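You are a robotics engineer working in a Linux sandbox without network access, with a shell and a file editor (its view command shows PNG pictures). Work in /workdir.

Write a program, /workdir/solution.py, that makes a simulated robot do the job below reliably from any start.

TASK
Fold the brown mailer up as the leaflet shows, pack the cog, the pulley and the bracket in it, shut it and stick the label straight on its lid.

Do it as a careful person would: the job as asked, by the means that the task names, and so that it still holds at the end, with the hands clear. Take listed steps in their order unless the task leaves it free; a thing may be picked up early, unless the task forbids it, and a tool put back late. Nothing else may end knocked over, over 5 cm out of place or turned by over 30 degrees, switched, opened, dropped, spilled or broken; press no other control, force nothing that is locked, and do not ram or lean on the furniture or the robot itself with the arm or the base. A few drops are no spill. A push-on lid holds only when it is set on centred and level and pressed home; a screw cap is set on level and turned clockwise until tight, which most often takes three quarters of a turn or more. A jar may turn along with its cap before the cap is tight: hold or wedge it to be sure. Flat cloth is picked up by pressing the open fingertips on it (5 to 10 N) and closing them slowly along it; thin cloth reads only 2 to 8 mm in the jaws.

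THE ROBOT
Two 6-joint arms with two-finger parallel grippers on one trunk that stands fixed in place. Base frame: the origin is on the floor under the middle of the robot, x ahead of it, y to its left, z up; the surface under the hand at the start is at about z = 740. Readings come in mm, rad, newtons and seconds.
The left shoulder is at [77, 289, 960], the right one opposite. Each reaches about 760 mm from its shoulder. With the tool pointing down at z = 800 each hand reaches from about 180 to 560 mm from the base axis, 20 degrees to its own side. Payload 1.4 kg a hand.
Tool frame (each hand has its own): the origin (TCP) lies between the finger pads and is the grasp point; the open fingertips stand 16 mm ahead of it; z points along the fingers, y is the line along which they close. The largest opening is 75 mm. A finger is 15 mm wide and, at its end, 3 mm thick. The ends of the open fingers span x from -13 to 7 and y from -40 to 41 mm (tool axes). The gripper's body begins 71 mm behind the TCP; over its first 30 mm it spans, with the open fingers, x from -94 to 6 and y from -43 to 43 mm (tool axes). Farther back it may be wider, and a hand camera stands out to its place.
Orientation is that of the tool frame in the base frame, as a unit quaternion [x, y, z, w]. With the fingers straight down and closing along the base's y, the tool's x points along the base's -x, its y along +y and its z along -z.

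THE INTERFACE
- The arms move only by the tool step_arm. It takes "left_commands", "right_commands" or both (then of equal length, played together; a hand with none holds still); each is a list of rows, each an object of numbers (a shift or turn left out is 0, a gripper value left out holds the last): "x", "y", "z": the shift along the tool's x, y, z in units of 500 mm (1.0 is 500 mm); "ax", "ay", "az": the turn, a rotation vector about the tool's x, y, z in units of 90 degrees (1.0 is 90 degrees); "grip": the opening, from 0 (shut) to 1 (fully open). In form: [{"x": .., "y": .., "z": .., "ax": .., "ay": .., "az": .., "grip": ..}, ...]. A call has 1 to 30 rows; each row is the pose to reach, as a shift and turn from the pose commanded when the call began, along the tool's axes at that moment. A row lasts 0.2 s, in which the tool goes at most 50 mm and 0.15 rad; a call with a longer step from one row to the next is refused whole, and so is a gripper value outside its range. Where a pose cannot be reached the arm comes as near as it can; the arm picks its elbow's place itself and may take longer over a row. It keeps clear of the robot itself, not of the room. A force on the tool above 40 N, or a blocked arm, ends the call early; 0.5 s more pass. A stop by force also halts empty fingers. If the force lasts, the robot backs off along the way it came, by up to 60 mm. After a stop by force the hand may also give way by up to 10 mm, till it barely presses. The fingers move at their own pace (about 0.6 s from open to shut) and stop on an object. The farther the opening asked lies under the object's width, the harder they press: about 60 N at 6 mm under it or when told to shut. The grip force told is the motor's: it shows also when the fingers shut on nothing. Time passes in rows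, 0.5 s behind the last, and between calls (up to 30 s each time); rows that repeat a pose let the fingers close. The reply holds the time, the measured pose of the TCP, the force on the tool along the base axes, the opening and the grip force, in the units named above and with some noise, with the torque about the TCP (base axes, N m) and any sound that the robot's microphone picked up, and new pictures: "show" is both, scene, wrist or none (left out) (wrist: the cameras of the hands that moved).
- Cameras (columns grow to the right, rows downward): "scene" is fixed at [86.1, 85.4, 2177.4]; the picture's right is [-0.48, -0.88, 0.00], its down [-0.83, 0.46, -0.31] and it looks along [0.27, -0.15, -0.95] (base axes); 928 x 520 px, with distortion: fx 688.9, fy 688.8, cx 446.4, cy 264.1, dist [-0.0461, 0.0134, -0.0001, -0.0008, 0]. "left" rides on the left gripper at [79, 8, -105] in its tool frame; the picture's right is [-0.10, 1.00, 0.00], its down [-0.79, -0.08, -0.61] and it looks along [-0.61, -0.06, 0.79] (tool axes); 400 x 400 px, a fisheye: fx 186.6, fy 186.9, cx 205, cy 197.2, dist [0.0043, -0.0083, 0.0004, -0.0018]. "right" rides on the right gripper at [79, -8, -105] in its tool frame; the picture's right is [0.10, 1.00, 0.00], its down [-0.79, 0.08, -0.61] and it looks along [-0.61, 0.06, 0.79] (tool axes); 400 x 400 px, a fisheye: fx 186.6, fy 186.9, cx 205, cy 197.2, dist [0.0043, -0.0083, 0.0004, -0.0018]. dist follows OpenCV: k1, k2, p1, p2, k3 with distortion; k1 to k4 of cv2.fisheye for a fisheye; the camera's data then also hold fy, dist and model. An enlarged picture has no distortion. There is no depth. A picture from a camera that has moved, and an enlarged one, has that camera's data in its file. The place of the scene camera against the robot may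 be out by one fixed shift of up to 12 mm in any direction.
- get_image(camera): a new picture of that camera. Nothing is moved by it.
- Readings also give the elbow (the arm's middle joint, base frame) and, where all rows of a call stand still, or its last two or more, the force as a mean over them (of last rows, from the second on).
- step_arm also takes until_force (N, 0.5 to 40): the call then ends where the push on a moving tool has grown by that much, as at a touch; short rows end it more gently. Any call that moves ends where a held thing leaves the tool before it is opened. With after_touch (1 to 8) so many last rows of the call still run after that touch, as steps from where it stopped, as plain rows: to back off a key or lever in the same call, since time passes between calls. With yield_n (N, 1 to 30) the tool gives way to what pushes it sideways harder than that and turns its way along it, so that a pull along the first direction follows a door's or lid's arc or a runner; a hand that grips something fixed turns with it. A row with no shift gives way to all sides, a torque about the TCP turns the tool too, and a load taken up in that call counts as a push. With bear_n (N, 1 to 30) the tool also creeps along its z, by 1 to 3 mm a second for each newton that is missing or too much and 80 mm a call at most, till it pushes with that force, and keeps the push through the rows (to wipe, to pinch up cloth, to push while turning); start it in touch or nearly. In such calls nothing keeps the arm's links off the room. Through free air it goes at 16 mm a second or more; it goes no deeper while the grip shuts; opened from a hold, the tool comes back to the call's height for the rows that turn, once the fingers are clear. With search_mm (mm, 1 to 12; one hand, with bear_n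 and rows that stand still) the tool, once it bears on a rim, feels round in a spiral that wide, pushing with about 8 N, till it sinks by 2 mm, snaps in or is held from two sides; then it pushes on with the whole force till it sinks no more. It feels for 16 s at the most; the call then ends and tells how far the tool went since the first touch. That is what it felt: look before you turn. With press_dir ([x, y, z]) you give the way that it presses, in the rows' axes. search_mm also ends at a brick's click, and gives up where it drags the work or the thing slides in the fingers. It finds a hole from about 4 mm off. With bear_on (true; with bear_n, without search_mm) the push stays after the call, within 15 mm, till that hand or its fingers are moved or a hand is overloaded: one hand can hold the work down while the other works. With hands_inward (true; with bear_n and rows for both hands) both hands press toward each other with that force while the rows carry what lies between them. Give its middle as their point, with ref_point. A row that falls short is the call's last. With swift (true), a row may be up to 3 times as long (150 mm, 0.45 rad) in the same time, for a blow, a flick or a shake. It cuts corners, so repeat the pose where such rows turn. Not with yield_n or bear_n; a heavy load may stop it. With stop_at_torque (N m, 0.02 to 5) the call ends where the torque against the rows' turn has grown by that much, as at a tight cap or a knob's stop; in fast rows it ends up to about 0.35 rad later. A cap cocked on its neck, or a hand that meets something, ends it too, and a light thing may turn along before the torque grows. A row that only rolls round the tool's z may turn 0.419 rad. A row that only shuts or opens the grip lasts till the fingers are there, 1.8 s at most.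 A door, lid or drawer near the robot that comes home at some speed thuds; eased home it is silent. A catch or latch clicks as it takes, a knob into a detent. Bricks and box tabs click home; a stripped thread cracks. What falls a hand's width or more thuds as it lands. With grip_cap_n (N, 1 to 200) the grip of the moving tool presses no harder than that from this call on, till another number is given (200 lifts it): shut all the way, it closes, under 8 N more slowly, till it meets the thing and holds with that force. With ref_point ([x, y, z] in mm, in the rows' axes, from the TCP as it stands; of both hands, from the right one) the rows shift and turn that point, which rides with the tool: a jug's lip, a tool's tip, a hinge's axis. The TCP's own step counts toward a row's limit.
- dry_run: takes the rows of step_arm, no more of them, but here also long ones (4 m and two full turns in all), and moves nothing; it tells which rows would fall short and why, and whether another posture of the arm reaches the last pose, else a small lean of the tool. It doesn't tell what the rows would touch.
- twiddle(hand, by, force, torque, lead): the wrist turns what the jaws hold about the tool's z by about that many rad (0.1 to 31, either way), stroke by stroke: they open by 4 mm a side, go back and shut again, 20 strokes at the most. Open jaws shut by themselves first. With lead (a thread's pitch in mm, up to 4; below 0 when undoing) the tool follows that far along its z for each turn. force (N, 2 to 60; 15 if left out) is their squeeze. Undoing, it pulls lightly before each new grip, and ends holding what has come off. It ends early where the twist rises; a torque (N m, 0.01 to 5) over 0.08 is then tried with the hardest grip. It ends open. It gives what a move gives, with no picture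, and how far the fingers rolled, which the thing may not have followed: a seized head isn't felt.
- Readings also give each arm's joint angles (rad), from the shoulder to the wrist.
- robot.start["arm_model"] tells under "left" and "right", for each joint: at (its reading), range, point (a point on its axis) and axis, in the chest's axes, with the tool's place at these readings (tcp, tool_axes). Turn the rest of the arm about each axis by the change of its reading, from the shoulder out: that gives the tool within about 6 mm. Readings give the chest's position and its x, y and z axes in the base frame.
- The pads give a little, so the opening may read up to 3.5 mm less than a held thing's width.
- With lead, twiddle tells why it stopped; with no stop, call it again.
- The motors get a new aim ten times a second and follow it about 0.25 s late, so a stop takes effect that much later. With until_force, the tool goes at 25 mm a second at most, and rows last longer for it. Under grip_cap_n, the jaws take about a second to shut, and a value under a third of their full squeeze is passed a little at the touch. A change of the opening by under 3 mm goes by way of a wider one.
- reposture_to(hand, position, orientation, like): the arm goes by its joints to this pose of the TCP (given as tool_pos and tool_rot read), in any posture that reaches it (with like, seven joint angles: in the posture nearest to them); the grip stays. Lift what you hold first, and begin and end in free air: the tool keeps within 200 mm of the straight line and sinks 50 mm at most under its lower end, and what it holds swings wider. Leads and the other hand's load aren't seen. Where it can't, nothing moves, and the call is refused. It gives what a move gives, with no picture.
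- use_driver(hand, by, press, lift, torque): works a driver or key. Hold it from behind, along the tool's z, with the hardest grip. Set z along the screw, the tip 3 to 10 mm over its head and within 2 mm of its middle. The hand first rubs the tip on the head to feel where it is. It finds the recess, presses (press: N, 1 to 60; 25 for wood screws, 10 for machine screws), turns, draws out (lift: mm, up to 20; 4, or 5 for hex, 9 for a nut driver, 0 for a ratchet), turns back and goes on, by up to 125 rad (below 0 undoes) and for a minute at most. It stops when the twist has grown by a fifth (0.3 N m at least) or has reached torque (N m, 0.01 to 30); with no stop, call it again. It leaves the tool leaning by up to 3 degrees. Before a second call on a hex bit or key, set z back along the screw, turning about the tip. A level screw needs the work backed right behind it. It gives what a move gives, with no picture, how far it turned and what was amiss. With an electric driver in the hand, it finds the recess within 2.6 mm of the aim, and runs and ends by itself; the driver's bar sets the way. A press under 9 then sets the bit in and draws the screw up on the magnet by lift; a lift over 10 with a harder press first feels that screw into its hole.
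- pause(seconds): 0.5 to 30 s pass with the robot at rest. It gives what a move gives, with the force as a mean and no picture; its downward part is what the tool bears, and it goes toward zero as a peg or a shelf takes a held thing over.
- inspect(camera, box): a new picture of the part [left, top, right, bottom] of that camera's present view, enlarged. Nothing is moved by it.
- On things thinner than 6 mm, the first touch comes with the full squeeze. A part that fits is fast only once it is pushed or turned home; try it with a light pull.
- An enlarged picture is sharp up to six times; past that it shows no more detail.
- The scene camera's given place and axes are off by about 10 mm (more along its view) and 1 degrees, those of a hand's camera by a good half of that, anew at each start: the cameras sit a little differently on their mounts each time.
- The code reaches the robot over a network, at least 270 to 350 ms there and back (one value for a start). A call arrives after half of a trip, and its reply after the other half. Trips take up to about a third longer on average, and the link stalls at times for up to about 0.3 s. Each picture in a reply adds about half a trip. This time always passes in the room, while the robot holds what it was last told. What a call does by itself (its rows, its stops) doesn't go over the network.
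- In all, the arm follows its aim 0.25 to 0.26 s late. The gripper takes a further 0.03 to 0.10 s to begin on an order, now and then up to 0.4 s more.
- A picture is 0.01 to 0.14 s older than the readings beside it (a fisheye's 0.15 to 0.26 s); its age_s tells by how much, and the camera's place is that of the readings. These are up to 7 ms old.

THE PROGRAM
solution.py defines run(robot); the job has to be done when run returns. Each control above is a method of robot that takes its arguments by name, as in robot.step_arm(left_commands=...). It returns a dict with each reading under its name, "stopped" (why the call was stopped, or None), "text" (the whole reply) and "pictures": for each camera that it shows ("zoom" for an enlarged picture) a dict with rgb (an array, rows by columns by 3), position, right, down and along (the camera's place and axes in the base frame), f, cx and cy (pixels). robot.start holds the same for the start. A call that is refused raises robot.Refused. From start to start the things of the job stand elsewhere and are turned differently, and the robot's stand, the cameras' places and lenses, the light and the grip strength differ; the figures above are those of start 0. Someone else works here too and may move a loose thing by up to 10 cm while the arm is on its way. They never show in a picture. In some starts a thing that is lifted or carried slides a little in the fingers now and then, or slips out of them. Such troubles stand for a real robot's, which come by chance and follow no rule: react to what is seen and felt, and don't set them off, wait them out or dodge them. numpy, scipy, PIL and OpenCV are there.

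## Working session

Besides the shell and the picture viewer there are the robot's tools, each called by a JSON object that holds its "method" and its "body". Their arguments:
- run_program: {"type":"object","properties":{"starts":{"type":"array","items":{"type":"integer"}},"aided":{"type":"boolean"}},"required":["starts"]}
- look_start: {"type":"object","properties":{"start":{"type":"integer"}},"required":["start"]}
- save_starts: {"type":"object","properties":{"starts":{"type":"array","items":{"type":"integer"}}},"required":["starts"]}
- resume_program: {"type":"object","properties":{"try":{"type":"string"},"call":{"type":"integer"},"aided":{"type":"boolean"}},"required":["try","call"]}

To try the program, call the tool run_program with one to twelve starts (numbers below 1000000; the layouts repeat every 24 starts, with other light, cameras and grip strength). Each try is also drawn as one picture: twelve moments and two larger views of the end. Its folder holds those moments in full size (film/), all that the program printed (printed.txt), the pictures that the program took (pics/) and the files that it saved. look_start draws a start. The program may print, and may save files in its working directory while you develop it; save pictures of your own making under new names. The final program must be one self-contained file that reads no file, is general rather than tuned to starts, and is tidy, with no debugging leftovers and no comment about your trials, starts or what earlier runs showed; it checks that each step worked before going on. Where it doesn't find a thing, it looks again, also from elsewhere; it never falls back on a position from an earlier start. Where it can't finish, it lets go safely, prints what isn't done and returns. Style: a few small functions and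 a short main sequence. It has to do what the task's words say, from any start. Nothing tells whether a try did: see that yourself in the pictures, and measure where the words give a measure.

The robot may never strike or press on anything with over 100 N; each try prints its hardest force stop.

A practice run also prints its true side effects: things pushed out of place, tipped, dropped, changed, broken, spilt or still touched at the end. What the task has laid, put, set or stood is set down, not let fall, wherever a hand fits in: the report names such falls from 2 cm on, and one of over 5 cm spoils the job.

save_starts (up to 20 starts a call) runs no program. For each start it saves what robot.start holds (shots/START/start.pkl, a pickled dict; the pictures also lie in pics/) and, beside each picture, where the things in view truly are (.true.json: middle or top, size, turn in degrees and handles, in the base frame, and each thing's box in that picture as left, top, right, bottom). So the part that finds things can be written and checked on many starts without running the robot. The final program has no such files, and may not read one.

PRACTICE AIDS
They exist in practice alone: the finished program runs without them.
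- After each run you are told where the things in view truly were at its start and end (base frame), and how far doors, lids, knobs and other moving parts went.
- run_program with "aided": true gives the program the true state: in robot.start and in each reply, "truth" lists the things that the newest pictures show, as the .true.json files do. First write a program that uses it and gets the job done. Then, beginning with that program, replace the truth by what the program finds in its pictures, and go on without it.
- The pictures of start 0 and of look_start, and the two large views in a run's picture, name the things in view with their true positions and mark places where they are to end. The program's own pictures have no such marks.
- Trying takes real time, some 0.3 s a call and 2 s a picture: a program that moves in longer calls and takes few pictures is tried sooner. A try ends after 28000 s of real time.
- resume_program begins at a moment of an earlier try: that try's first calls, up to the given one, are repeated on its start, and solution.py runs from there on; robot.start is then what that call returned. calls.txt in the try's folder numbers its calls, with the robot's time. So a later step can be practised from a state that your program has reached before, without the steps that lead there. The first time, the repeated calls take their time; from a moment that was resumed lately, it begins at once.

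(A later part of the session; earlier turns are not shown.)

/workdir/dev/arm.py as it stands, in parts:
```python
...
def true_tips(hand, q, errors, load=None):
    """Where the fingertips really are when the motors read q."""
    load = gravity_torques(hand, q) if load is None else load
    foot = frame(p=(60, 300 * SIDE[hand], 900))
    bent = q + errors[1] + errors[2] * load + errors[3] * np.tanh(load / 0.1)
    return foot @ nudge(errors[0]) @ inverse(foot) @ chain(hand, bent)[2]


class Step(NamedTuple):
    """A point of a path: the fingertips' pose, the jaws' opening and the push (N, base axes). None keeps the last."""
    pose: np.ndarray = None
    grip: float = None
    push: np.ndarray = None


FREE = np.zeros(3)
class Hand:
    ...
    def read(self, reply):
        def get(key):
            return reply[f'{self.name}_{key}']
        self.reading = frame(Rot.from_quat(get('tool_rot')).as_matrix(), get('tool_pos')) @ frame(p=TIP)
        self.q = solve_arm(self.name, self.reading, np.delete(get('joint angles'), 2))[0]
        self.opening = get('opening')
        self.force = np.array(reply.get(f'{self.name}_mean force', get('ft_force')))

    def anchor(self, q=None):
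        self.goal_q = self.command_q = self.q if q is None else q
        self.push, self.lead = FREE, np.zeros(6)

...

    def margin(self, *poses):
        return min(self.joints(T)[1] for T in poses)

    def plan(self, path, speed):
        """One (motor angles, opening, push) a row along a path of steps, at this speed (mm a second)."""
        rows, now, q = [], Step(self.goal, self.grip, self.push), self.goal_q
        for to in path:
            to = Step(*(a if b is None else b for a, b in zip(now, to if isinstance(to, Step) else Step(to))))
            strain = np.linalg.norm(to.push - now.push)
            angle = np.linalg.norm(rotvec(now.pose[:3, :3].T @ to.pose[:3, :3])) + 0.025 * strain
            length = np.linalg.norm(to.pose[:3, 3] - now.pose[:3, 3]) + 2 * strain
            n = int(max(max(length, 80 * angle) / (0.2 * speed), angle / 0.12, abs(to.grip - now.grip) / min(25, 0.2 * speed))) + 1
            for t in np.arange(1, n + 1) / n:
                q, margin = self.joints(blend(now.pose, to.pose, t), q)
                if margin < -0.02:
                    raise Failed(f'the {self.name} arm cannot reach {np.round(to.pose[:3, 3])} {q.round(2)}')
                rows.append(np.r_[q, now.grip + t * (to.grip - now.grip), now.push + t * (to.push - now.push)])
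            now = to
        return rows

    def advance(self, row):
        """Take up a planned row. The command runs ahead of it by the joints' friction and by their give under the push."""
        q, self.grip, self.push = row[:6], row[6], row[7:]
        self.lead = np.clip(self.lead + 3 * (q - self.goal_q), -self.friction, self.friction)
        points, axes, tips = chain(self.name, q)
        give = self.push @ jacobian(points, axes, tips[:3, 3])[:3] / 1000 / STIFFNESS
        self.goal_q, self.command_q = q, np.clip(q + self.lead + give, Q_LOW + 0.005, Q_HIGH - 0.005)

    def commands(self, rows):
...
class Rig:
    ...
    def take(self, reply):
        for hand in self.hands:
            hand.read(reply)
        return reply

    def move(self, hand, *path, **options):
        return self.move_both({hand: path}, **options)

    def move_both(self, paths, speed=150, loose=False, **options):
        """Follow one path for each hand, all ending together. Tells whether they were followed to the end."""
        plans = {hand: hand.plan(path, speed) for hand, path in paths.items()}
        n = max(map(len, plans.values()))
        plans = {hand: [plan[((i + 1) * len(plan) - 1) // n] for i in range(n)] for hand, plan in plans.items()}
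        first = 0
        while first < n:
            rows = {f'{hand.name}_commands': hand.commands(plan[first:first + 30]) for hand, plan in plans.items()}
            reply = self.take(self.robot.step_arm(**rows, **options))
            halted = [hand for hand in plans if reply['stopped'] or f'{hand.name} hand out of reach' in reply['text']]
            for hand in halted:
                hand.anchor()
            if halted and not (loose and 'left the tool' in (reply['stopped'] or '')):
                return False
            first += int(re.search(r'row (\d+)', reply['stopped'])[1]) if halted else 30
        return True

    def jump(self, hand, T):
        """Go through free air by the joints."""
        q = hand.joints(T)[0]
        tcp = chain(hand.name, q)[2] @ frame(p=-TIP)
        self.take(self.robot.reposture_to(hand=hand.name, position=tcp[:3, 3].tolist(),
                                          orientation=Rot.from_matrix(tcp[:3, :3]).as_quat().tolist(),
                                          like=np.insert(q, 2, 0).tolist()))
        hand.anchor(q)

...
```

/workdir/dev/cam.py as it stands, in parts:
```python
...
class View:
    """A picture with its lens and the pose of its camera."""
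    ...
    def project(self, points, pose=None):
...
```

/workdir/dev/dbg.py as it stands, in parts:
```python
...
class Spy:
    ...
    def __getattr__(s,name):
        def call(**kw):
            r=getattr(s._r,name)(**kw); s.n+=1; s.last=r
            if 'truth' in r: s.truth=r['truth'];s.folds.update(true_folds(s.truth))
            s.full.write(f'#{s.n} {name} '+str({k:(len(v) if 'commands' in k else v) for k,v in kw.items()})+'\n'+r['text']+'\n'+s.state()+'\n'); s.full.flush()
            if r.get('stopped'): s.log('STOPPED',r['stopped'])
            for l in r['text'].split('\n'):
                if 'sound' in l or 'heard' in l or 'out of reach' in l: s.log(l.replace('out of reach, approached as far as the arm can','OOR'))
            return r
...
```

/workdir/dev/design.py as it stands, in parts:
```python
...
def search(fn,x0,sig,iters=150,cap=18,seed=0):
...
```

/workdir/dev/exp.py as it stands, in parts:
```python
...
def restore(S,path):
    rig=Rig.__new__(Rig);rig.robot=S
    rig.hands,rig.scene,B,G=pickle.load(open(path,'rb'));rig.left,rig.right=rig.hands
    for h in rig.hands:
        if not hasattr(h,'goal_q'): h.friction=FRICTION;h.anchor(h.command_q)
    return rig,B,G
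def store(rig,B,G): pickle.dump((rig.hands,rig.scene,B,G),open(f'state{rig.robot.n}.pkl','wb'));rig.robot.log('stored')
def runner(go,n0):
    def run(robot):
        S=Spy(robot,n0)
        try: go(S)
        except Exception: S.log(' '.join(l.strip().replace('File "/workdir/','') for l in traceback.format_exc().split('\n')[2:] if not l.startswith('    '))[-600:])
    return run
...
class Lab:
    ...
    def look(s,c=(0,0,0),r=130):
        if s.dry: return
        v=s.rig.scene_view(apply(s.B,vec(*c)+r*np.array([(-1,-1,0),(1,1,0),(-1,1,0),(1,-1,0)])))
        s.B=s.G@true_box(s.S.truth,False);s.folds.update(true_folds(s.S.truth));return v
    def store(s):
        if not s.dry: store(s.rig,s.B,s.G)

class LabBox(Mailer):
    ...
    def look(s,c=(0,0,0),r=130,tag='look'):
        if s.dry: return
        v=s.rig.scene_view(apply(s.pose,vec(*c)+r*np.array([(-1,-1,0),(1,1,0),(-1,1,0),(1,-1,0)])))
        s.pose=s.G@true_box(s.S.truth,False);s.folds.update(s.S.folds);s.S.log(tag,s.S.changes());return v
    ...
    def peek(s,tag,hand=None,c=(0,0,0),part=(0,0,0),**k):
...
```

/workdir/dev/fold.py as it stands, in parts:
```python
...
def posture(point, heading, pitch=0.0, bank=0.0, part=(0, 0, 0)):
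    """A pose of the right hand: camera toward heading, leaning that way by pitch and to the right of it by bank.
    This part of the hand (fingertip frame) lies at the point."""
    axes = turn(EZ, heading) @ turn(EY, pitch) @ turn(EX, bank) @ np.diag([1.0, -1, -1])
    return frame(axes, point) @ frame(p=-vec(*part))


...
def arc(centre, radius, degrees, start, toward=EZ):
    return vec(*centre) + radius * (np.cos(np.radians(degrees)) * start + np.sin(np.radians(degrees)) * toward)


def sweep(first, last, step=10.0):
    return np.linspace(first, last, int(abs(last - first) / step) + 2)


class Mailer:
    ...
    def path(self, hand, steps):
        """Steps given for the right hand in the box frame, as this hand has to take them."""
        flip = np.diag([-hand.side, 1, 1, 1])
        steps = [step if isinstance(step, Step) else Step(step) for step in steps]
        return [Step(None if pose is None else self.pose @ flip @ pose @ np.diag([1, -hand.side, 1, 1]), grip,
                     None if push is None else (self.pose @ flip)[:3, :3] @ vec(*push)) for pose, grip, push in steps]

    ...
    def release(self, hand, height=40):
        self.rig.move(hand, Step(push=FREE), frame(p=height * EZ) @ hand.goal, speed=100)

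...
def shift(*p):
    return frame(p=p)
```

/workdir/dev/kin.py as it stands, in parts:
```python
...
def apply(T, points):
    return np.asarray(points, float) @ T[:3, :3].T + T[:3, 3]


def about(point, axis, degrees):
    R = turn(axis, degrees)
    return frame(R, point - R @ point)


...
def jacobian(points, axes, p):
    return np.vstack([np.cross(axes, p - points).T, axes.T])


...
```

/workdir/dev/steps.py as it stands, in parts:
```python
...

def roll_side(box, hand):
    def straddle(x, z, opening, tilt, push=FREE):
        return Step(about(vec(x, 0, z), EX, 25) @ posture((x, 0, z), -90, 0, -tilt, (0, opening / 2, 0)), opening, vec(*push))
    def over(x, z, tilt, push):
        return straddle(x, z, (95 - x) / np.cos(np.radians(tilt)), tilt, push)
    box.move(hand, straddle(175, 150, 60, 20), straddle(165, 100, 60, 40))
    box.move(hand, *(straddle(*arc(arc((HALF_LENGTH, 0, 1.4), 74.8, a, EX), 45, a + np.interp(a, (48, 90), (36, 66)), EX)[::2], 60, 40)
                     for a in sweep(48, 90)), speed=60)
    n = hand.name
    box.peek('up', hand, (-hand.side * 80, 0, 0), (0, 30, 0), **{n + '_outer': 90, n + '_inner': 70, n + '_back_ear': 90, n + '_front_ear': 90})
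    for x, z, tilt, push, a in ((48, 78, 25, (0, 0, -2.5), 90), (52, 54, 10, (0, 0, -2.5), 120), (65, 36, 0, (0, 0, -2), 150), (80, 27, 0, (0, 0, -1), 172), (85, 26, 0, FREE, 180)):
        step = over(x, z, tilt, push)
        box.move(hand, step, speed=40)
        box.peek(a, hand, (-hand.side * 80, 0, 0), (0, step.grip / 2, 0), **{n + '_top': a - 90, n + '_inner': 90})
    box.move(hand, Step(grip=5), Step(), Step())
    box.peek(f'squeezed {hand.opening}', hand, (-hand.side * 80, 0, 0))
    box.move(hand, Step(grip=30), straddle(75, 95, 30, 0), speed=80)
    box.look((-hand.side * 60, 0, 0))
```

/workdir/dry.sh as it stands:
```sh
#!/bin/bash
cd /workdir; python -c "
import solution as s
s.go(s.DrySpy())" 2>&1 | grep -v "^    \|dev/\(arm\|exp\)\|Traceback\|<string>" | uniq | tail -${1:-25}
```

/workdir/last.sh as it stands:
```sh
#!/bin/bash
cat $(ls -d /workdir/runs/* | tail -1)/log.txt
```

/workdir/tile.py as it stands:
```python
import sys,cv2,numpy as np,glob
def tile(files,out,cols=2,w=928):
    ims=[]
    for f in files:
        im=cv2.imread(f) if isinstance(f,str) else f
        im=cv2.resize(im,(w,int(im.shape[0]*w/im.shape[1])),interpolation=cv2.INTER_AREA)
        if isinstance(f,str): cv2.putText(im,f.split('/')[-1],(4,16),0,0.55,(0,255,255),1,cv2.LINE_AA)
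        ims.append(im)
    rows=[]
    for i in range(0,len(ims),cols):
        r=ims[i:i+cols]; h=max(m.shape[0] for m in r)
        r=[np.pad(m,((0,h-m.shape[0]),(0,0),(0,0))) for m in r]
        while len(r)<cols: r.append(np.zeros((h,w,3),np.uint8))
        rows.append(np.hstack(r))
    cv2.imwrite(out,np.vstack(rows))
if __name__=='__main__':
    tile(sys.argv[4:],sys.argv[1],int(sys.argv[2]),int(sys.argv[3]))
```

View /workdir/runs/037_start14/film.png

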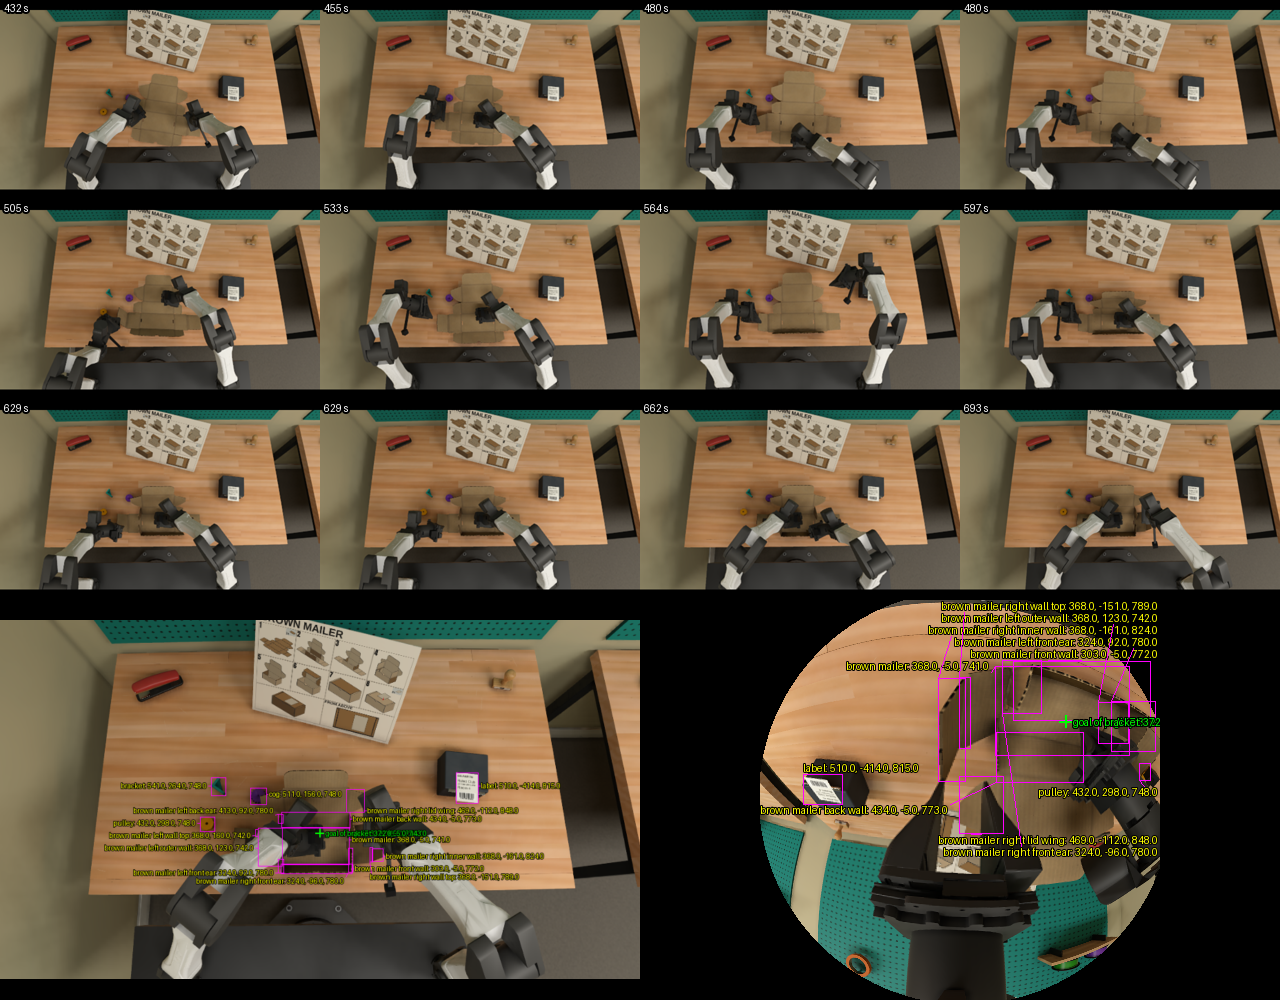

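View /workdir/v/leaflet.png

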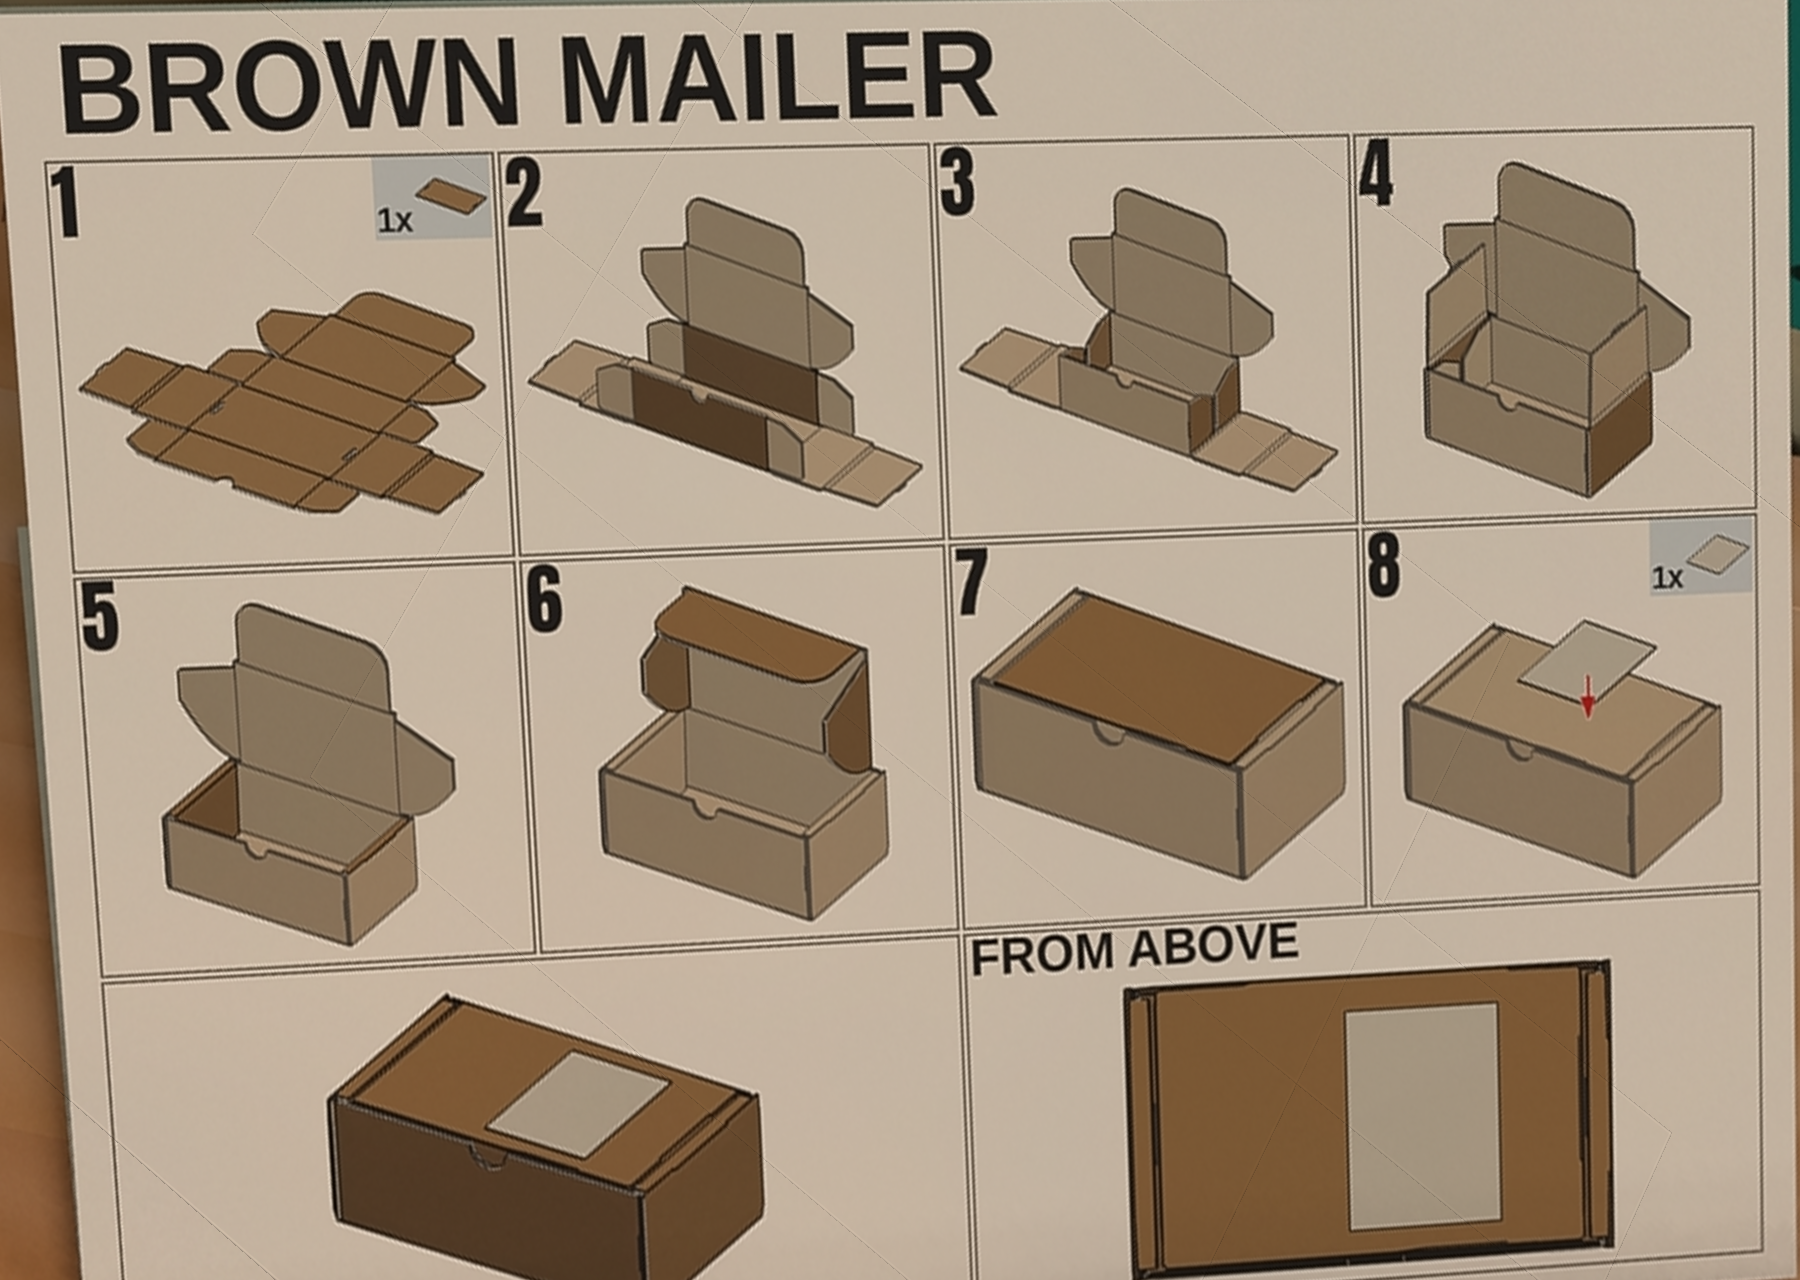

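```bash
cd /workdir; python - <<'E'
s=open('dev/steps.py').read()
i=s.index('def roll_side')
s=s[:i]+'''def straddle(x, z, opening, tilt, push=FREE, lean=25, y=0):
    return Step(about(vec(x, y, z), EX, lean) @ posture((x, y, z), -90, 0, -tilt, (0, opening / 2, 0)), opening, vec(*push))


def roll_side(box, hand):
    def over(x, z, tilt, push, lean=25, y=0):
        return straddle(x, z, (95 - x) / np.cos(np.radians(tilt)), tilt, push, lean, y)
    box.move(hand, straddle(175, 150, 60, 20), straddle(165, 100, 60, 40))
    box.move(hand, *(straddle(*arc(arc((HALF_LENGTH, 0, 1.4), 74.8, a, EX), 45, a + np.interp(a, (48, 90), (36, 66)), EX)[::2], 60, 40)
                     for a in sweep(48, 90)), speed=60)
    n = hand.name
    c = (-hand.side * 80, 0, 0)
    box.peek('up', hand, c, (0, 30, 0), **{n + '_outer': 90, n + '_inner': 70, n + '_back_ear': 90, n + '_front_ear': 90})
    for x, z, tilt, push, a, lean, y in ((48, 78, 25, (0, 0, -2.5), 90, 25, 0), (52, 54, 10, (0, 0, -2.5), 120, 30, 10), (65, 36, 0, (0, 0, -2), 150, 35, 20), (80, 30, 0, (0, 0, -1), 172, 40, 25), (84, 28, 0, FREE, 180, 40, 25)):
        step = over(x, z, tilt, push, lean, y)
        box.move(hand, step, speed=40, loose=True)
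        box.peek(a, hand, c, (0, step.grip / 2, 0), **{n + '_top': a - 90, n + '_inner': 90})


def press_home(box, hand):
    c = (-hand.side * 80, 0, 0)
    for z, f in ((20, 5), (17, 12), (15, 20), (14, 28)):
        box.move(hand, straddle(84, z, 11, 0, (0, 0, -f), 40, 25), speed=40, loose=True)
        box.peek(f'press {f} {hand.opening}', hand, c, (0, 5.5, 0))
    box.move(hand, Step(grip=5), Step(), Step())
    box.peek(f'squeezed {hand.opening}', hand, c)
    box.move(hand, Step(push=FREE), Step(grip=30), straddle(75, 95, 30, 0), speed=80, loose=True)
    box.look(c)
'''
open('dev/steps.py','w').write(s)
E
cat > solution.py <<'E'
import sys; sys.path.insert(0,'/workdir/dev')
from exp import *
def go(S):
    m=LabBox(S,'/workdir/runs/037_start14/state531.pkl');L,R=m.rig.hands
    m.look((60,0,0))
    roll_side(m,R);m.store()
    press_home(m,R);m.store()
run=runner(go,531)
E
./dry.sh
```

```text
roll_side:165 ['card 2 r:f-2~right top']
peek 150 3 r:f-2~right top
roll_side:165 ['card 0 r:f-2~right outer']
peek 172 0 r:f-2~right outer
roll_side:165 ['card -0 r:f+2~right inner']
peek 180 0 r:f-2~right outer
press_home:172 ['card 0 r:f-2~right outer']
press_home:172 ['card -0 r:body~right top']
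press_home:172 ['body 5 cam', 'card -1 r:body~right top']
press_home:172 ['body -18 cam', 'card -1 r:body~right top']
press_home:174 ['body -18 cam', 'card -1 r:f-3~right top']
press_home:176 ['body -5 cam', 'card -1 r:f-3~right top']
```

```bash
cd /workdir; python - <<'E'
s=open('dev/arm.py').read()
s=s.replace('''    """A point of a path: the fingertips' pose, the jaws' opening and the push (N, base axes). None keeps the last."""
    pose: np.ndarray = None
    grip: float = None
    push: np.ndarray = None
''','''    """A point of a path: the fingertips' pose, the jaws' opening, the push (N, base axes) and the part of the hand
    that pushes (fingertip frame). None keeps the last."""
    pose: np.ndarray = None
    grip: float = None
    push: np.ndarray = None
    part: np.ndarray = None
''')
s=s.replace("self.push, self.lead = FREE, np.zeros(6)","self.push, self.part, self.lead = FREE, FREE, np.zeros(6)")
s=s.replace("Step(self.goal, self.grip, self.push), self.goal_q","Step(self.goal, self.grip, self.push, self.part), self.goal_q")
s=s.replace("rows.append(np.r_[q, now.grip + t * (to.grip - now.grip), now.push + t * (to.push - now.push)])","rows.append(np.hstack([q, *(a + t * (b - a) for a, b in zip(now[1:], to[1:]))]))")
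s=s.replace("q, self.grip, self.push = row[:6], row[6], row[7:]","q, self.grip, self.push, self.part = row[:6], row[6], row[7:10], row[10:]")
s=s.replace("jacobian(points, axes, tips[:3, 3])[:3] / 1000","jacobian(points, axes, apply(tips, self.part))[:3] / 1000")
s=s.replace("One (motor angles, opening, push) a row","One (motor angles, opening, push, part) a row")
open('dev/arm.py','w').write(s)
s=open('dev/fold.py').read()
s=s.replace('''                     None if push is None else (self.pose @ flip)[:3, :3] @ vec(*push)) for pose, grip, push in steps]''','''                     None if push is None else (self.pose @ flip)[:3, :3] @ vec(*push),
                     None if part is None else vec(1, -hand.side, 1) * part) for pose, grip, push, part in steps]''')
open('dev/fold.py','w').write(s)
s=open('dev/exp.py').read()
s=s.replace("        if not hasattr(h,'goal_q')","        if not hasattr(h,'part'): h.part=FREE\n        if not hasattr(h,'goal_q')")
open('dev/exp.py','w').write(s)
s=open('dev/steps.py').read()
s=s.replace("straddle(84, z, 11, 0, (0, 0, -f), 40, 25), speed","straddle(84, z, 11, 0, (0, 0, -f), 40, 25)._replace(part=(6, 0, -80)), speed")
open('dev/steps.py','w').write(s)
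E
./dry.sh | tail -5
```

```text
press_home:172 ['card -0 r:body~right top']
press_home:172 ['card -1 r:body~right top']
press_home:172 ['body 6 cam', 'card -1 r:body~right top']
press_home:174 ['body 6 cam', 'card -1 r:f-3~right top']
press_home:176 ['card -1 r:f-3~right top']
```

{"method": "resume_program", "body": {"try": "037_start14", "call": 531, "aided": true}}

```text
start 14: the program ran to its end; ended at 724 s after 26 calls; force stops 0; side effects: none; picture: runs/038_start14/film.png
truly, at the start (base frame, mm): brown mailer middle [342.0, 29.0, 741.0], turned -108.0 degrees; cog middle [511.0, 156.0, 748.0], turned -55.0 degrees; brown mailer inside top [346.0, 28.0, 743.0], turned -108.0 degrees; pulley middle [432.0, 298.0, 748.0], turned 138.0 degrees; bracket middle [541.0, 264.0, 748.0], turned -125.0 degrees; label middle [510.0, -414.0, 815.0], turned -96.0 degrees; brown mailer right outer wall middle [302.0, -92.0, 741.0], turned to -0.0 degrees (shut 90.0, open 0.0); brown mailer right wall top middle [290.0, -127.0, 741.0], turned to -0.0 degrees (shut 90.0, open 0.0); brown mailer right inner wall middle [279.0, -162.0, 741.0], turned to -0.0 degrees (shut 90.0, open 0.0); brown mailer right back ear middle [387.0, -104.0, 741.0], turned to 0.0 degrees (shut 90.0, open 0.0); brown mailer right front ear middle [227.0, -51.0, 741.0], turned to -0.0 degrees (shut 90.0, open 0.0); brown mailer back wall middle [424.0, 2.0, 741.0], turned to -0.0 degrees (shut 90.0, open 0.0); brown mailer right lid wing middle [469.0, -126.0, 741.0], turned to 0.0 degrees (shut 90.0, open 0.0); brown mailer front wall middle [262.0, 56.0, 741.0], turned to 0.0 degrees (shut 90.0, open 0.0); brown mailer lid middle [503.0, -24.0, 741.0],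 turned to -0.0 degrees (shut 90.0, open 0.0); brown mailer left back ear middle [458.0, 110.0, 741.0], turned to 0.0 degrees (shut 90.0, open 0.0)
truly, at the end (base frame, mm): brown mailer middle [376.0, -10.0, 741.0], turned -90.0 degrees; cog middle [511.0, 156.0, 748.0], turned -55.0 degrees; brown mailer inside top [380.0, -10.0, 743.0], turned -90.0 degrees; pulley middle [432.0, 298.0, 748.0], turned 138.0 degrees; bracket middle [541.0, 264.0, 748.0], turned -125.0 degrees; label middle [510.0, -414.0, 815.0], turned -96.0 degrees; brown mailer right wall top middle [377.0, -100.0, 811.0], turned to 73.9 degrees (shut 90.0, open 0.0); brown mailer left front ear middle [331.0, 86.0, 780.0], turned to 73.0 degrees (shut 90.0, open 0.0); brown mailer front wall middle [311.0, -10.0, 772.0], turned to 66.5 degrees (shut 90.0, open 0.0); brown mailer right inner wall middle [377.0, -97.0, 778.0], turned to 105.3 degrees (shut 90.0, open 0.0); brown mailer right front ear middle [333.0, -100.0, 780.0], turned to 89.2 degrees (shut 90.0, open 0.0); brown mailer right outer wall middle [377.0, -104.0, 776.0], turned to 89.5 degrees (shut 90.0, open 0.0); brown mailer left back ear middle [421.0, 87.0, 780.0], turned to 72.0 degrees (shut 90.0, open 0.0); brown mailer back wall middle [442.0, -10.0, 773.0], turned to 65.3 degrees (shut 90.0, open 0.0); brown mailer left outer wall middle [375.0, 118.0, 742.0], turned to 0.0 degrees (shut 90.0, open 0.0); brown mailer right back ear middle [421.0, -100.0, 781.0], turned to 89.2 degrees (shut 90.0, open 0.0)
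truly, parts that move: brown mailer right outer wall turns from 90 (shut) to 0 (open) degrees: -0 at the start, -0 to 90.5 on the way, 89.5 at the end; brown mailer right wall top turns from 90 (shut) to 0 (open) degrees: -0 at the start, -0.7 to 78.5 on the way, 73.9 at the end; brown mailer right inner wall turns from 90 (shut) to 0 (open) degrees: -0 at the start, -0 to 134.4 on the way, 105.3 at the end; brown mailer right back ear turns from 90 (shut) to 0 (open) degrees: 0 at the start, -8.3 to 140.9 on the way, 89.2 at the end; brown mailer right front ear turns from 90 (shut) to 0 (open) degrees: -0 at the start, -16.6 to 162.6 on the way, 89.2 at the end; brown mailer back wall turns from 90 (shut) to 0 (open) degrees: -0 at the start, -0.3 to 83.4 on the way, 65.3 at the end; brown mailer right lid wing turns from 90 (shut) to 0 (open) degrees: 0 at the start, 0 to 0.7 on the way, 0.6 at the end; brown mailer front wall turns from 90 (shut) to 0 (open) degrees: 0 at the start, 0 to 142.8 on the way, 66.5 at the end
```

```bash
cd /workdir; ./last.sh; ls runs/038_start14/pics
```

```text
#532 look 
#535 up 52 -0 95 | 52 -1 95 | F 0.2 -1.3 1.4 | RBE=90 RFE=90 RI=62 RO=90 RT=6
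#537 90 48 0 78 | 50 0 76 | F 0.8 -0.8 0.5 | RBE=88 RFE=88 RI=85 RO=87 RT=11
#539 120 52 10 54 | 55 5 49 | F 1.2 -0.5 1.6 | RI=119 RO=86 RT=10
#541 150 65 20 36 | 64 12 35 | F 0.6 -2.0 4.5 | RBE=90 RFE=90 RI=134 RO=90 RT=15
#542 STOPPED stopped in row 2 (right hand): the held thing left the tool; the commanded pose is now the measured one
#543 172 81 14 31 | 81 14 31 | F -0.7 1.0 0.2 | RI=124 RT=45 X=366
#545 180 84 25 28 | 83 26 31 | F 0.3 -0.4 1.7 | RI=121 RT=51 X=378
#545 stored
#546 STOPPED stopped in row 3 (right hand): the held thing left the tool; the commanded pose is now the measured one
#547 press 5 10.9 84 27 28 | 84 27 28 | F 0.6 -0.2 -0.2 | RT=56 X=380
#549 press 12 10.5 84 25 17 | 90 18 13 | F 0.3 0.0 12.4 | RI=117 RT=62 X=376 Y=-10
#551 press 20 10.5 84 25 15 | 90 17 11 | F 1.0 -0.7 19.3 | RI=104 RT=75
#553 press 28 10.5 84 25 14 | 96 13 4 | F 2.0 -1.5 27.9 | RI=101 RT=78
#555 squeezed 8.8 90 25 14 | 100 12 5 | F 2.3 -0.8 27.9 | 
#557 look RI=105 RT=74
#557 stored
592_zoom.json
592_zoom.png
593_zoom.json
593_zoom.png
597_zoom.json
597_zoom.png
599_zoom.json
599_zoom.png
601_zoom.json
601_zoom.png
603_zoom.json
603_zoom.png
605_zoom.json
605_zoom.png
607_zoom.json
607_zoom.png
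609_zoom.json
609_zoom.png
611_zoom.json
611_zoom.png
613_zoom.json
613_zoom.png
615_zoom.json
615_zoom.png
617_zoom.json
617_zoom.png
619_zoom.json
619_zoom.png
```

```bash
cd /workdir; grep -i -n "click\|microph\|sound" runs/038_start14/full.txt | head; sed -n '/^#552/,/^#553/p' runs/038_start14/full.txt; cd runs/038_start14/pics; python ../../../tile.py ../../../v/a.png 3 500 603_zoom.png 611_zoom.png 615_zoom.png 619_zoom.png; ls ../film
```

```text
#552 step_arm {'right_commands': 3}
time: 717.3
left_tool_pos: [367.6, 34.6, 760.4]
left_tool_rot: [0.663, 0.708, -0.183, 0.16]
left_ft_force: [-0.4, -0.4, 0.9]
left_ft_torque: [0.01, -0.04, 0.01]
left_opening: 0.0
left_gripper_force: 39.1
left_joint angles: [0.625, 0.651, 0.0, 1.906, 0.295, 1.168, -0.82]
left_elbow: [205.8, 195.0, 1170.3]
right_tool_pos: [372.3, -107.3, 756.4]
right_tool_rot: [-0.013, 0.949, -0.025, 0.314]
right_ft_force: [-1.5, -2.0, 27.9]
right_ft_torque: [0.2, 1.12, 0.04]
right_opening: 10.5
right_gripper_force: 0.8
right_joint angles: [0.681, 0.497, 0.0, 2.306, -0.164, 1.99, 0.545]
right_elbow: [172.9, -208.0, 1192.0]
right joints allow a turn about the tool's z of: [1.571, -2.793]
chest position: [-0.5, 0.3, 960.0]
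chest axes: [[1.0, 0.0, 0.0003], [0.0, 1.0, -0.0001], [-0.0003, 0.0001, 1.0]]
box[376, -10, 741] -90 t0 back=65 front=67 LBE=72 LFE=73 RBE=89 RFE=89 RI=102 RO=89 RT=78
#553 inspect {'camera': 'scene', 'box': [430, 259, 571, 396]}
00_432s.png
01_455s.png
02_480s.png
03_505s.png
04_533s.png
05_564s.png
06_564s.png
07_597s.png
08_629s.png
09_662s.png
10_699s.png
11_724s.png
```

View /workdir/v/a.png

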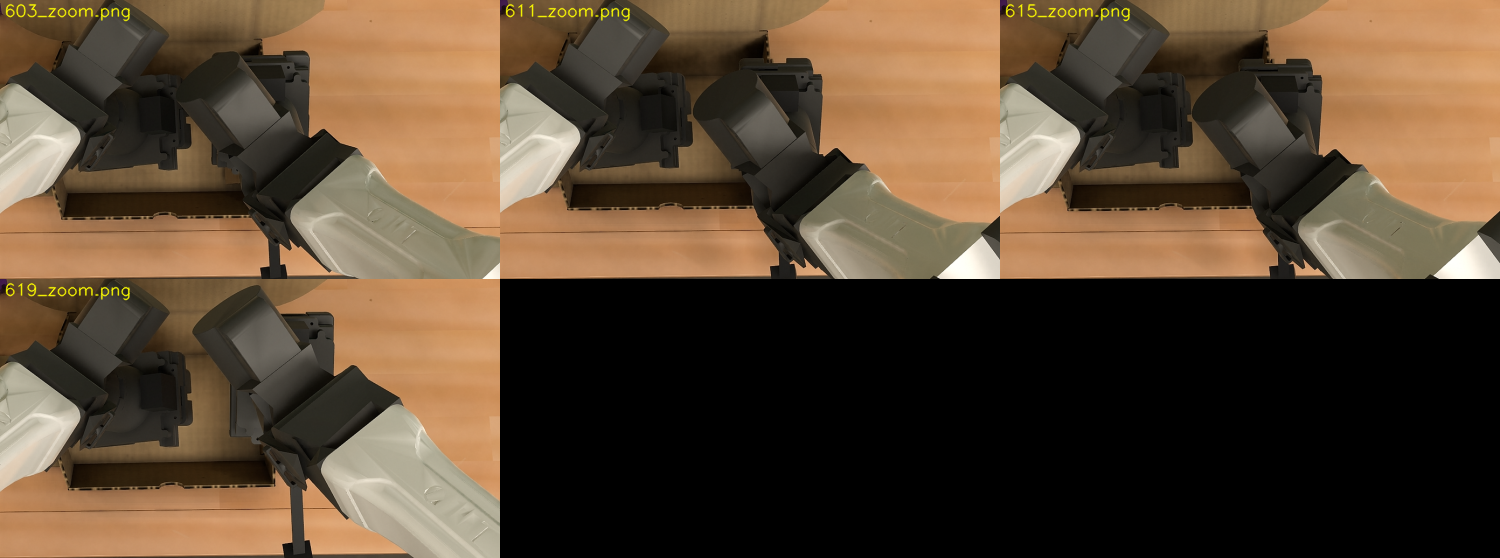

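```bash
cd /workdir; cat runs/*/full.txt | grep -v "^#\|^box\[" | sed 's/[-0-9.]\+/N/g' | cut -c1-110 | sort | uniq -c | sort -rn | grep -v "=N" | sed -n 18,60p; tail -5 runs/038_start14/calls.txt; grep -n "_ft_force\|^#\|right_opening\|right_gripper" runs/038_start14/full.txt | sed -n 45,62p
```

```text
   1317 chest position: [N, N, N]
   1317 chest axes: [[N, N, N], [N, N, N], [N, N, N]]
    754 right joints allow a turn about the tool's z of: [N, N]
    475 left joints allow a turn about the tool's z of: [N, N]
    216 N times; it has an f, cx and cy of its own
    202 right_mean force: [N, N, N]
    202 left_mean force: [N, N, N]
    105 stops so far: N, the hardest at N N
     29 every row is in reach
     13 taken
     11 right hand would fall short: row N, N, N, N, N, N, N, N, N (row N: the arm would meet the robot's body; short 
      9 stopped in row N (right hand): the force on the tool passed its limit at N N (the readings are from after the 
      7 right hand would fall short: row N, N, N, N, N, N, N, N, N, N, N, N, N, N, N, N, N, N, N, N, N, N (row N: the 
      7 right hand would fall short: row N, N, N, N, N, N, N, N (row N: the arm would meet the robot's body; short by 
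      7 right hand out of reach, approached as far as the arm can: row N (row N: the arm would meet the robot's body; 
      7 right hand out of reach, approached as far as the arm can: row N (row N: the arm would meet the other arm; sho
      6 right hand would fall short: row N, N, N, N, N, N, N, N, N, N, N, N, N, N, N, N (row N: the arm would meet the
      5 right hand would fall short: row N, N, N, N, N, N, N, N, N, N, N, N, N, N, N, N, N, N, N, N, N, N, N, N, N, N,
      5 right hand would fall short: row N, N, N, N, N, N, N, N, N, N, N, N, N, N, N, N, N, N, N, N, N (row N: the arm
      5 right hand would fall short: row N, N, N, N, N, N, N, N, N, N, N, N, N, N, N, N, N (row N: the arm would meet 
      5 right hand would fall short: row N, N, N, N, N, N, N, N, N, N, N, N (row N: the arm would meet the other arm; 
      5 right hand would fall short: row N, N, N, N, N, N, N, N, N, N (row N: the arm would meet the robot's body; sho
      5 right hand would fall short: row N, N, N, N, N, N, N, N, N, N (row N: the arm would meet the other arm; short 
      4 stopped in row N (right hand): the held thing left the tool; the commanded pose is now the measured one
      4 right hand would fall short: row N, N, N, N, N, N, N, N, N, N, N, N, N, N, N, N, N, N, N, N, N, N (row N: join
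      4 right hand would fall short: row N, N, N, N, N, N, N, N, N, N, N, N, N, N, N, N, N, N, N, N (row N: the arm wo
      4 right hand would fall short: row N, N, N, N, N, N, N, N, N, N, N, N, N, N, N, N, N, N, N (row N: the arm would
      4 right hand would fall short: row N, N, N, N, N, N, N, N, N, N, N, N, N, N, N, N, N, N (row N: the arm would me
      4 right hand would fall short: row N, N, N, N, N, N, N, N, N, N, N, N, N, N (row N: the arm would meet the robot
      4 right hand would fall short: row N, N, N, N, N, N, N, N, N, N, N (row N: the arm would meet the robot's body; 
      4 right hand would fall short: row N, N, N, N, N, N (row N: the arm would meet the robot's body; short by N mm a
      4 right hand would fall short: row N, N, N, N (row N: the arm would meet the robot's body; short by N mm and N r
      4 right hand would fall short: row N, N, N, N (row N: the arm would meet the other arm; short by N mm and N rad;
      3 right hand would fall short: row N, N, N, N, N, N, N, N, N, N, N, N, N, N, N, N, N, N, N, N, N, N, N, N, N, N 
      3 right hand would fall short: row N, N, N, N, N, N, N, N, N, N, N, N, N, N, N, N, N, N, N, N, N, N, N, N (row N
      3 right hand would fall short: row N, N, N, N, N, N, N, N, N, N, N, N, N, N, N, N, N, N, N, N, N (row N: joint N
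      3 right hand would fall short: row N, N, N, N, N, N, N, N, N, N, N, N, N, N, N (row N: the arm would meet the ro
      3 right hand would fall short: row N, N, N, N, N, N, N, N, N, N, N, N, N, N, N (row N: the arm would meet the ot
      3 right hand would fall short: row N, N, N, N, N, N, N, N, N, N, N, N (row N: the arm would meet the robot's bod
      3 right hand would fall short: row N, N, N, N, N, N, N (row N: the arm would meet the robot's body; short by N m
      3 right hand would fall short: row N, N, N, N, N, N, N (row N: the arm would meet the other arm; short by N mm a
      3 right hand would fall short: row N, N, N, N, N (row N: the arm would meet the other arm; short by N mm and N r
      2 the right forearm leant on something, up to N N
553 717.7 s inspect
554 719.5 s step_arm
555 719.9 s inspect
556 723.7 s step_arm
557 724.1 s inspect
189:right_ft_force: [-0.2, -0.6, -0.2]
191:right_opening: 10.9
192:right_gripper_force: 3.0
200:#547 inspect {'camera': 'scene', 'box': [430, 259, 571, 396]}
203:#548 step_arm {'right_commands': 5}
207:left_ft_force: [0.2, -0.6, 0.0]
215:right_ft_force: [0.0, -0.3, 12.4]
217:right_opening: 10.5
218:right_gripper_force: 0.8
225:#549 inspect {'camera': 'scene', 'box': [430, 259, 571, 396]}
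228:#550 step_arm {'right_commands': 3}
232:left_ft_force: [0.2, -0.9, -0.2]
240:right_ft_force: [-0.7, -1.0, 19.3]
242:right_opening: 10.5
243:right_gripper_force: 1.2
250:#551 inspect {'camera': 'scene', 'box': [430, 259, 571, 396]}
253:#552 step_arm {'right_commands': 3}
257:left_ft_force: [-0.4, -0.4, 0.9]
```

```bash
cd /workdir; python - <<'E'
s=open('dev/arm.py').read()
i=s.index("    def move_both(self");j=s.index("    def jump(")
s=s[:i]+'''    def move_both(self, paths, speed=150, loose=True, **options):
        """Follow one path for each hand, all ending together. Tells whether they were followed to the end.
        Where the jaws are only loose round the work, losing touch with it is no reason to stop."""
        plans = {hand: hand.plan(path, speed) for hand, path in paths.items()}
        n = max(map(len, plans.values()))
        plans = {hand: [plan[((i + 1) * len(plan) - 1) // n] for i in range(n)] for hand, plan in plans.items()}
        first = 0
        while first < n:
            rows = {f'{hand.name}_commands': hand.commands(plan[first:first + 30]) for hand, plan in plans.items()}
            reply = self.take(self.robot.step_arm(**rows, **options))
            if not reply['stopped'] and 'out of reach' not in reply['text']:
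                first += 30
                continue
            first += int(re.search(r'row (\\d+)', reply['stopped'] or reply['text'])[1])
            wanted = {hand: hand.step(plans[hand][first - 1] if hand in plans else None) for hand in self.hands}
            for hand in self.hands:
                if reply['stopped'] or f'{hand.name} hand out of reach' in reply['text']:
                    hand.anchor()
            if not (loose and 'left the tool' in (reply['stopped'] or '')):
                return False
            if not self.move_both({hand: [step] for hand, step in wanted.items()}):
                return False
        return True

'''+s[j:]
s=s.replace('''    def margin(self, *poses):''','''    def step(self, row=None):
        """The step that a planned row stands for, or the present command."""
        if row is None:
            return Step(self.goal, self.grip, self.push, self.part)
        return Step(true_tips(self.name, row[:6], self.errors), row[6], row[7:10], row[10:])

    def margin(self, *poses):''')
s=s.replace("[], Step(self.goal, self.grip, self.push, self.part), self.goal_q","[], self.step(), self.goal_q")
open('dev/arm.py','w').write(s)
s=open('dev/exp.py').read()
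s+='''    def wrist(s,h,c,r=40):
        if s.dry: return
        v=View(s.S.get_image(camera=h.name)['pictures'][h.name],h.camera);u,w=v.project(apply(s.pose,c))
        u,w=np.clip((u,w),r,400-r);s.S.inspect(camera=h.name,box=[int(x) for x in (u-r,w-r,u+r,w+r)])
'''
open('dev/exp.py','w').write(s)
s=open('dev/dbg.py').read()
s=s.replace("if 'sound' in l or 'heard' in l or 'out of reach' in l:","if 'sound' in l or 'heard' in l or 'click' in l or 'leant' in l or 'out of reach' in l:")
open('dev/dbg.py','w').write(s)
E
cat > solution.py <<'E'
import sys; sys.path.insert(0,'/workdir/dev')
from exp import *
def go(S):
    m=LabBox(S,'/workdir/runs/038_start14/state557.pkl');L,R=m.rig.hands
    L.anchor()
    m.look((60,0,0))
    m.move(R,straddle(190,140,30,0))
    m.release(L,90)
    m.move(L,posture((-45,0,95),0,0,0))
    m.wrist(L,(86,0,3),30)
    m.move(L,posture((150,-50,150),-90,0,0))
    # R holds the wall, L pushes front
    m.move(R,straddle(75,95,30,0,lean=10),straddle(75,40,30,0,lean=10),straddle(84,40,12,0,lean=10))
    f=lambda a,p=0:Step(posture(arc((35,-58,1),52,a,-EY),-90,15,-15,(-6,0,0)),0,vec(0,p,0))
    m.move(L,shift(0,0,60)@f(55).pose,f(55))
    for a,p in((80,1),(90,2),(92,4)):
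        m.move(L,f(a,p),speed=40);m.peek(a,L,(40,0,0))
    m.move(L,f(60),shift(0,0,60)@f(55).pose);m.look((40,0,0));m.store()
run=runner(go,557)
E
./dry.sh
```

```text
go:9 ['arms 5 j5 body cmd', 'margin 0.06']
go:15 ['body 5 cam']
```

```bash
cd /workdir; sed -i 's/posture((-45,0,95),0,0,0)/posture((-25,0,95),0,0,0)/; s/straddle(190,140,30,0)/straddle(210,140,30,0)/' solution.py; ./dry.sh
```

```text
go:15 ['body 5 cam']
```

{"method": "resume_program", "body": {"try": "038_start14", "call": 557, "aided": true}}

```text
start 14: the program ran to its end; ended at 750 s after 18 calls; force stops 0; side effects: post box right side is still touched; post box right inner is still touched; picture: runs/039_start14/film.png
truly, at the start (base frame, mm): brown mailer middle [342.0, 29.0, 741.0], turned -108.0 degrees; cog middle [511.0, 156.0, 748.0], turned -55.0 degrees; brown mailer inside top [346.0, 28.0, 743.0], turned -108.0 degrees; pulley middle [432.0, 298.0, 748.0], turned 138.0 degrees; bracket middle [541.0, 264.0, 748.0], turned -125.0 degrees; label middle [510.0, -414.0, 815.0], turned -96.0 degrees; brown mailer right outer wall middle [302.0, -92.0, 741.0], turned to -0.0 degrees (shut 90.0, open 0.0); brown mailer right wall top middle [290.0, -127.0, 741.0], turned to -0.0 degrees (shut 90.0, open 0.0); brown mailer right inner wall middle [279.0, -162.0, 741.0], turned to -0.0 degrees (shut 90.0, open 0.0); brown mailer right back ear middle [387.0, -104.0, 741.0], turned to 0.0 degrees (shut 90.0, open 0.0); brown mailer right front ear middle [227.0, -51.0, 741.0], turned to -0.0 degrees (shut 90.0, open 0.0); brown mailer back wall middle [424.0, 2.0, 741.0], turned to -0.0 degrees (shut 90.0, open 0.0); brown mailer right lid wing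 middle [469.0, -126.0, 741.0], turned to 0.0 degrees (shut 90.0, open 0.0); brown mailer front wall middle [262.0, 56.0, 741.0], turned to 0.0 degrees (shut 90.0, open 0.0); brown mailer lid middle [503.0, -24.0, 741.0], turned to -0.0 degrees (shut 90.0, open 0.0); brown mailer left back ear middle [458.0, 110.0, 741.0], turned to 0.0 degrees (shut 90.0, open 0.0)
truly, at the end (base frame, mm): brown mailer middle [395.0, -11.0, 742.0], turned -95.0 degrees; cog middle [511.0, 156.0, 748.0], turned -55.0 degrees; brown mailer inside top [399.0, -12.0, 743.0], turned -95.0 degrees; pulley middle [432.0, 298.0, 748.0], turned 138.0 degrees; bracket middle [541.0, 264.0, 748.0], turned -125.0 degrees; label middle [510.0, -414.0, 815.0], turned -96.0 degrees; brown mailer right wall top middle [387.0, -101.0, 811.0], turned to 65.5 degrees (shut 90.0, open 0.0); brown mailer right inner wall middle [387.0, -97.0, 779.0], turned to 113.0 degrees (shut 90.0, open 0.0); brown mailer right outer wall middle [386.0, -104.0, 776.0], turned to 89.9 degrees (shut 90.0, open 0.0); brown mailer right front ear middle [344.0, -97.0, 780.0], turned to 89.4 degrees (shut 90.0, open 0.0); brown mailer right back ear middle [431.0, -105.0, 781.0], turned to 89.4 degrees (shut 90.0, open 0.0); brown mailer front wall middle [331.0, -5.0, 773.0], turned to 67.7 degrees (shut 90.0, open 0.0); brown mailer back wall middle [461.0, -18.0, 773.0], turned to 65.1 degrees (shut 90.0, open 0.0); brown mailer right lid wing middle [486.0, -127.0, 848.0], turned to 0.6 degrees (shut 90.0, open 0.0); brown mailer left front ear middle [361.0, 89.0, 780.0], turned to 73.0 degrees (shut 90.0, open 0.0); brown mailer lid middle [496.0, -21.0, 848.0], turned to -0.6 degrees (shut 90.0, open 0.0)
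truly, parts that move: brown mailer right outer wall turns from 90 (shut) to 0 (open) degrees: -0 at the start, -0 to 90.5 on the way, 89.9 at the end; brown mailer right wall top turns from 90 (shut) to 0 (open) degrees: -0 at the start, -0 to 78.5 on the way, 65.5 at the end; brown mailer right inner wall turns from 90 (shut) to 0 (open) degrees: -0 at the start, -0 to 134.4 on the way, 113 at the end; brown mailer right back ear turns from 90 (shut) to 0 (open) degrees: 0 at the start, 0 to 90.1 on the way, 89.4 at the end; brown mailer right front ear turns from 90 (shut) to 0 (open) degrees: -0 at the start, -0 to 90.1 on the way, 89.4 at the end; brown mailer back wall turns from 90 (shut) to 0 (open) degrees: -0 at the start, -0 to 65.5 on the way, 65.1 at the end; brown mailer right lid wing turns from 90 (shut) to 0 (open) degrees: 0 at the start, 0 to 0.6 on the way, 0.6 at the end; brown mailer front wall turns from 90 (shut) to 0 (open) degrees: 0 at the start, 0 to 67.7 on the way, 67.7 at the end
```

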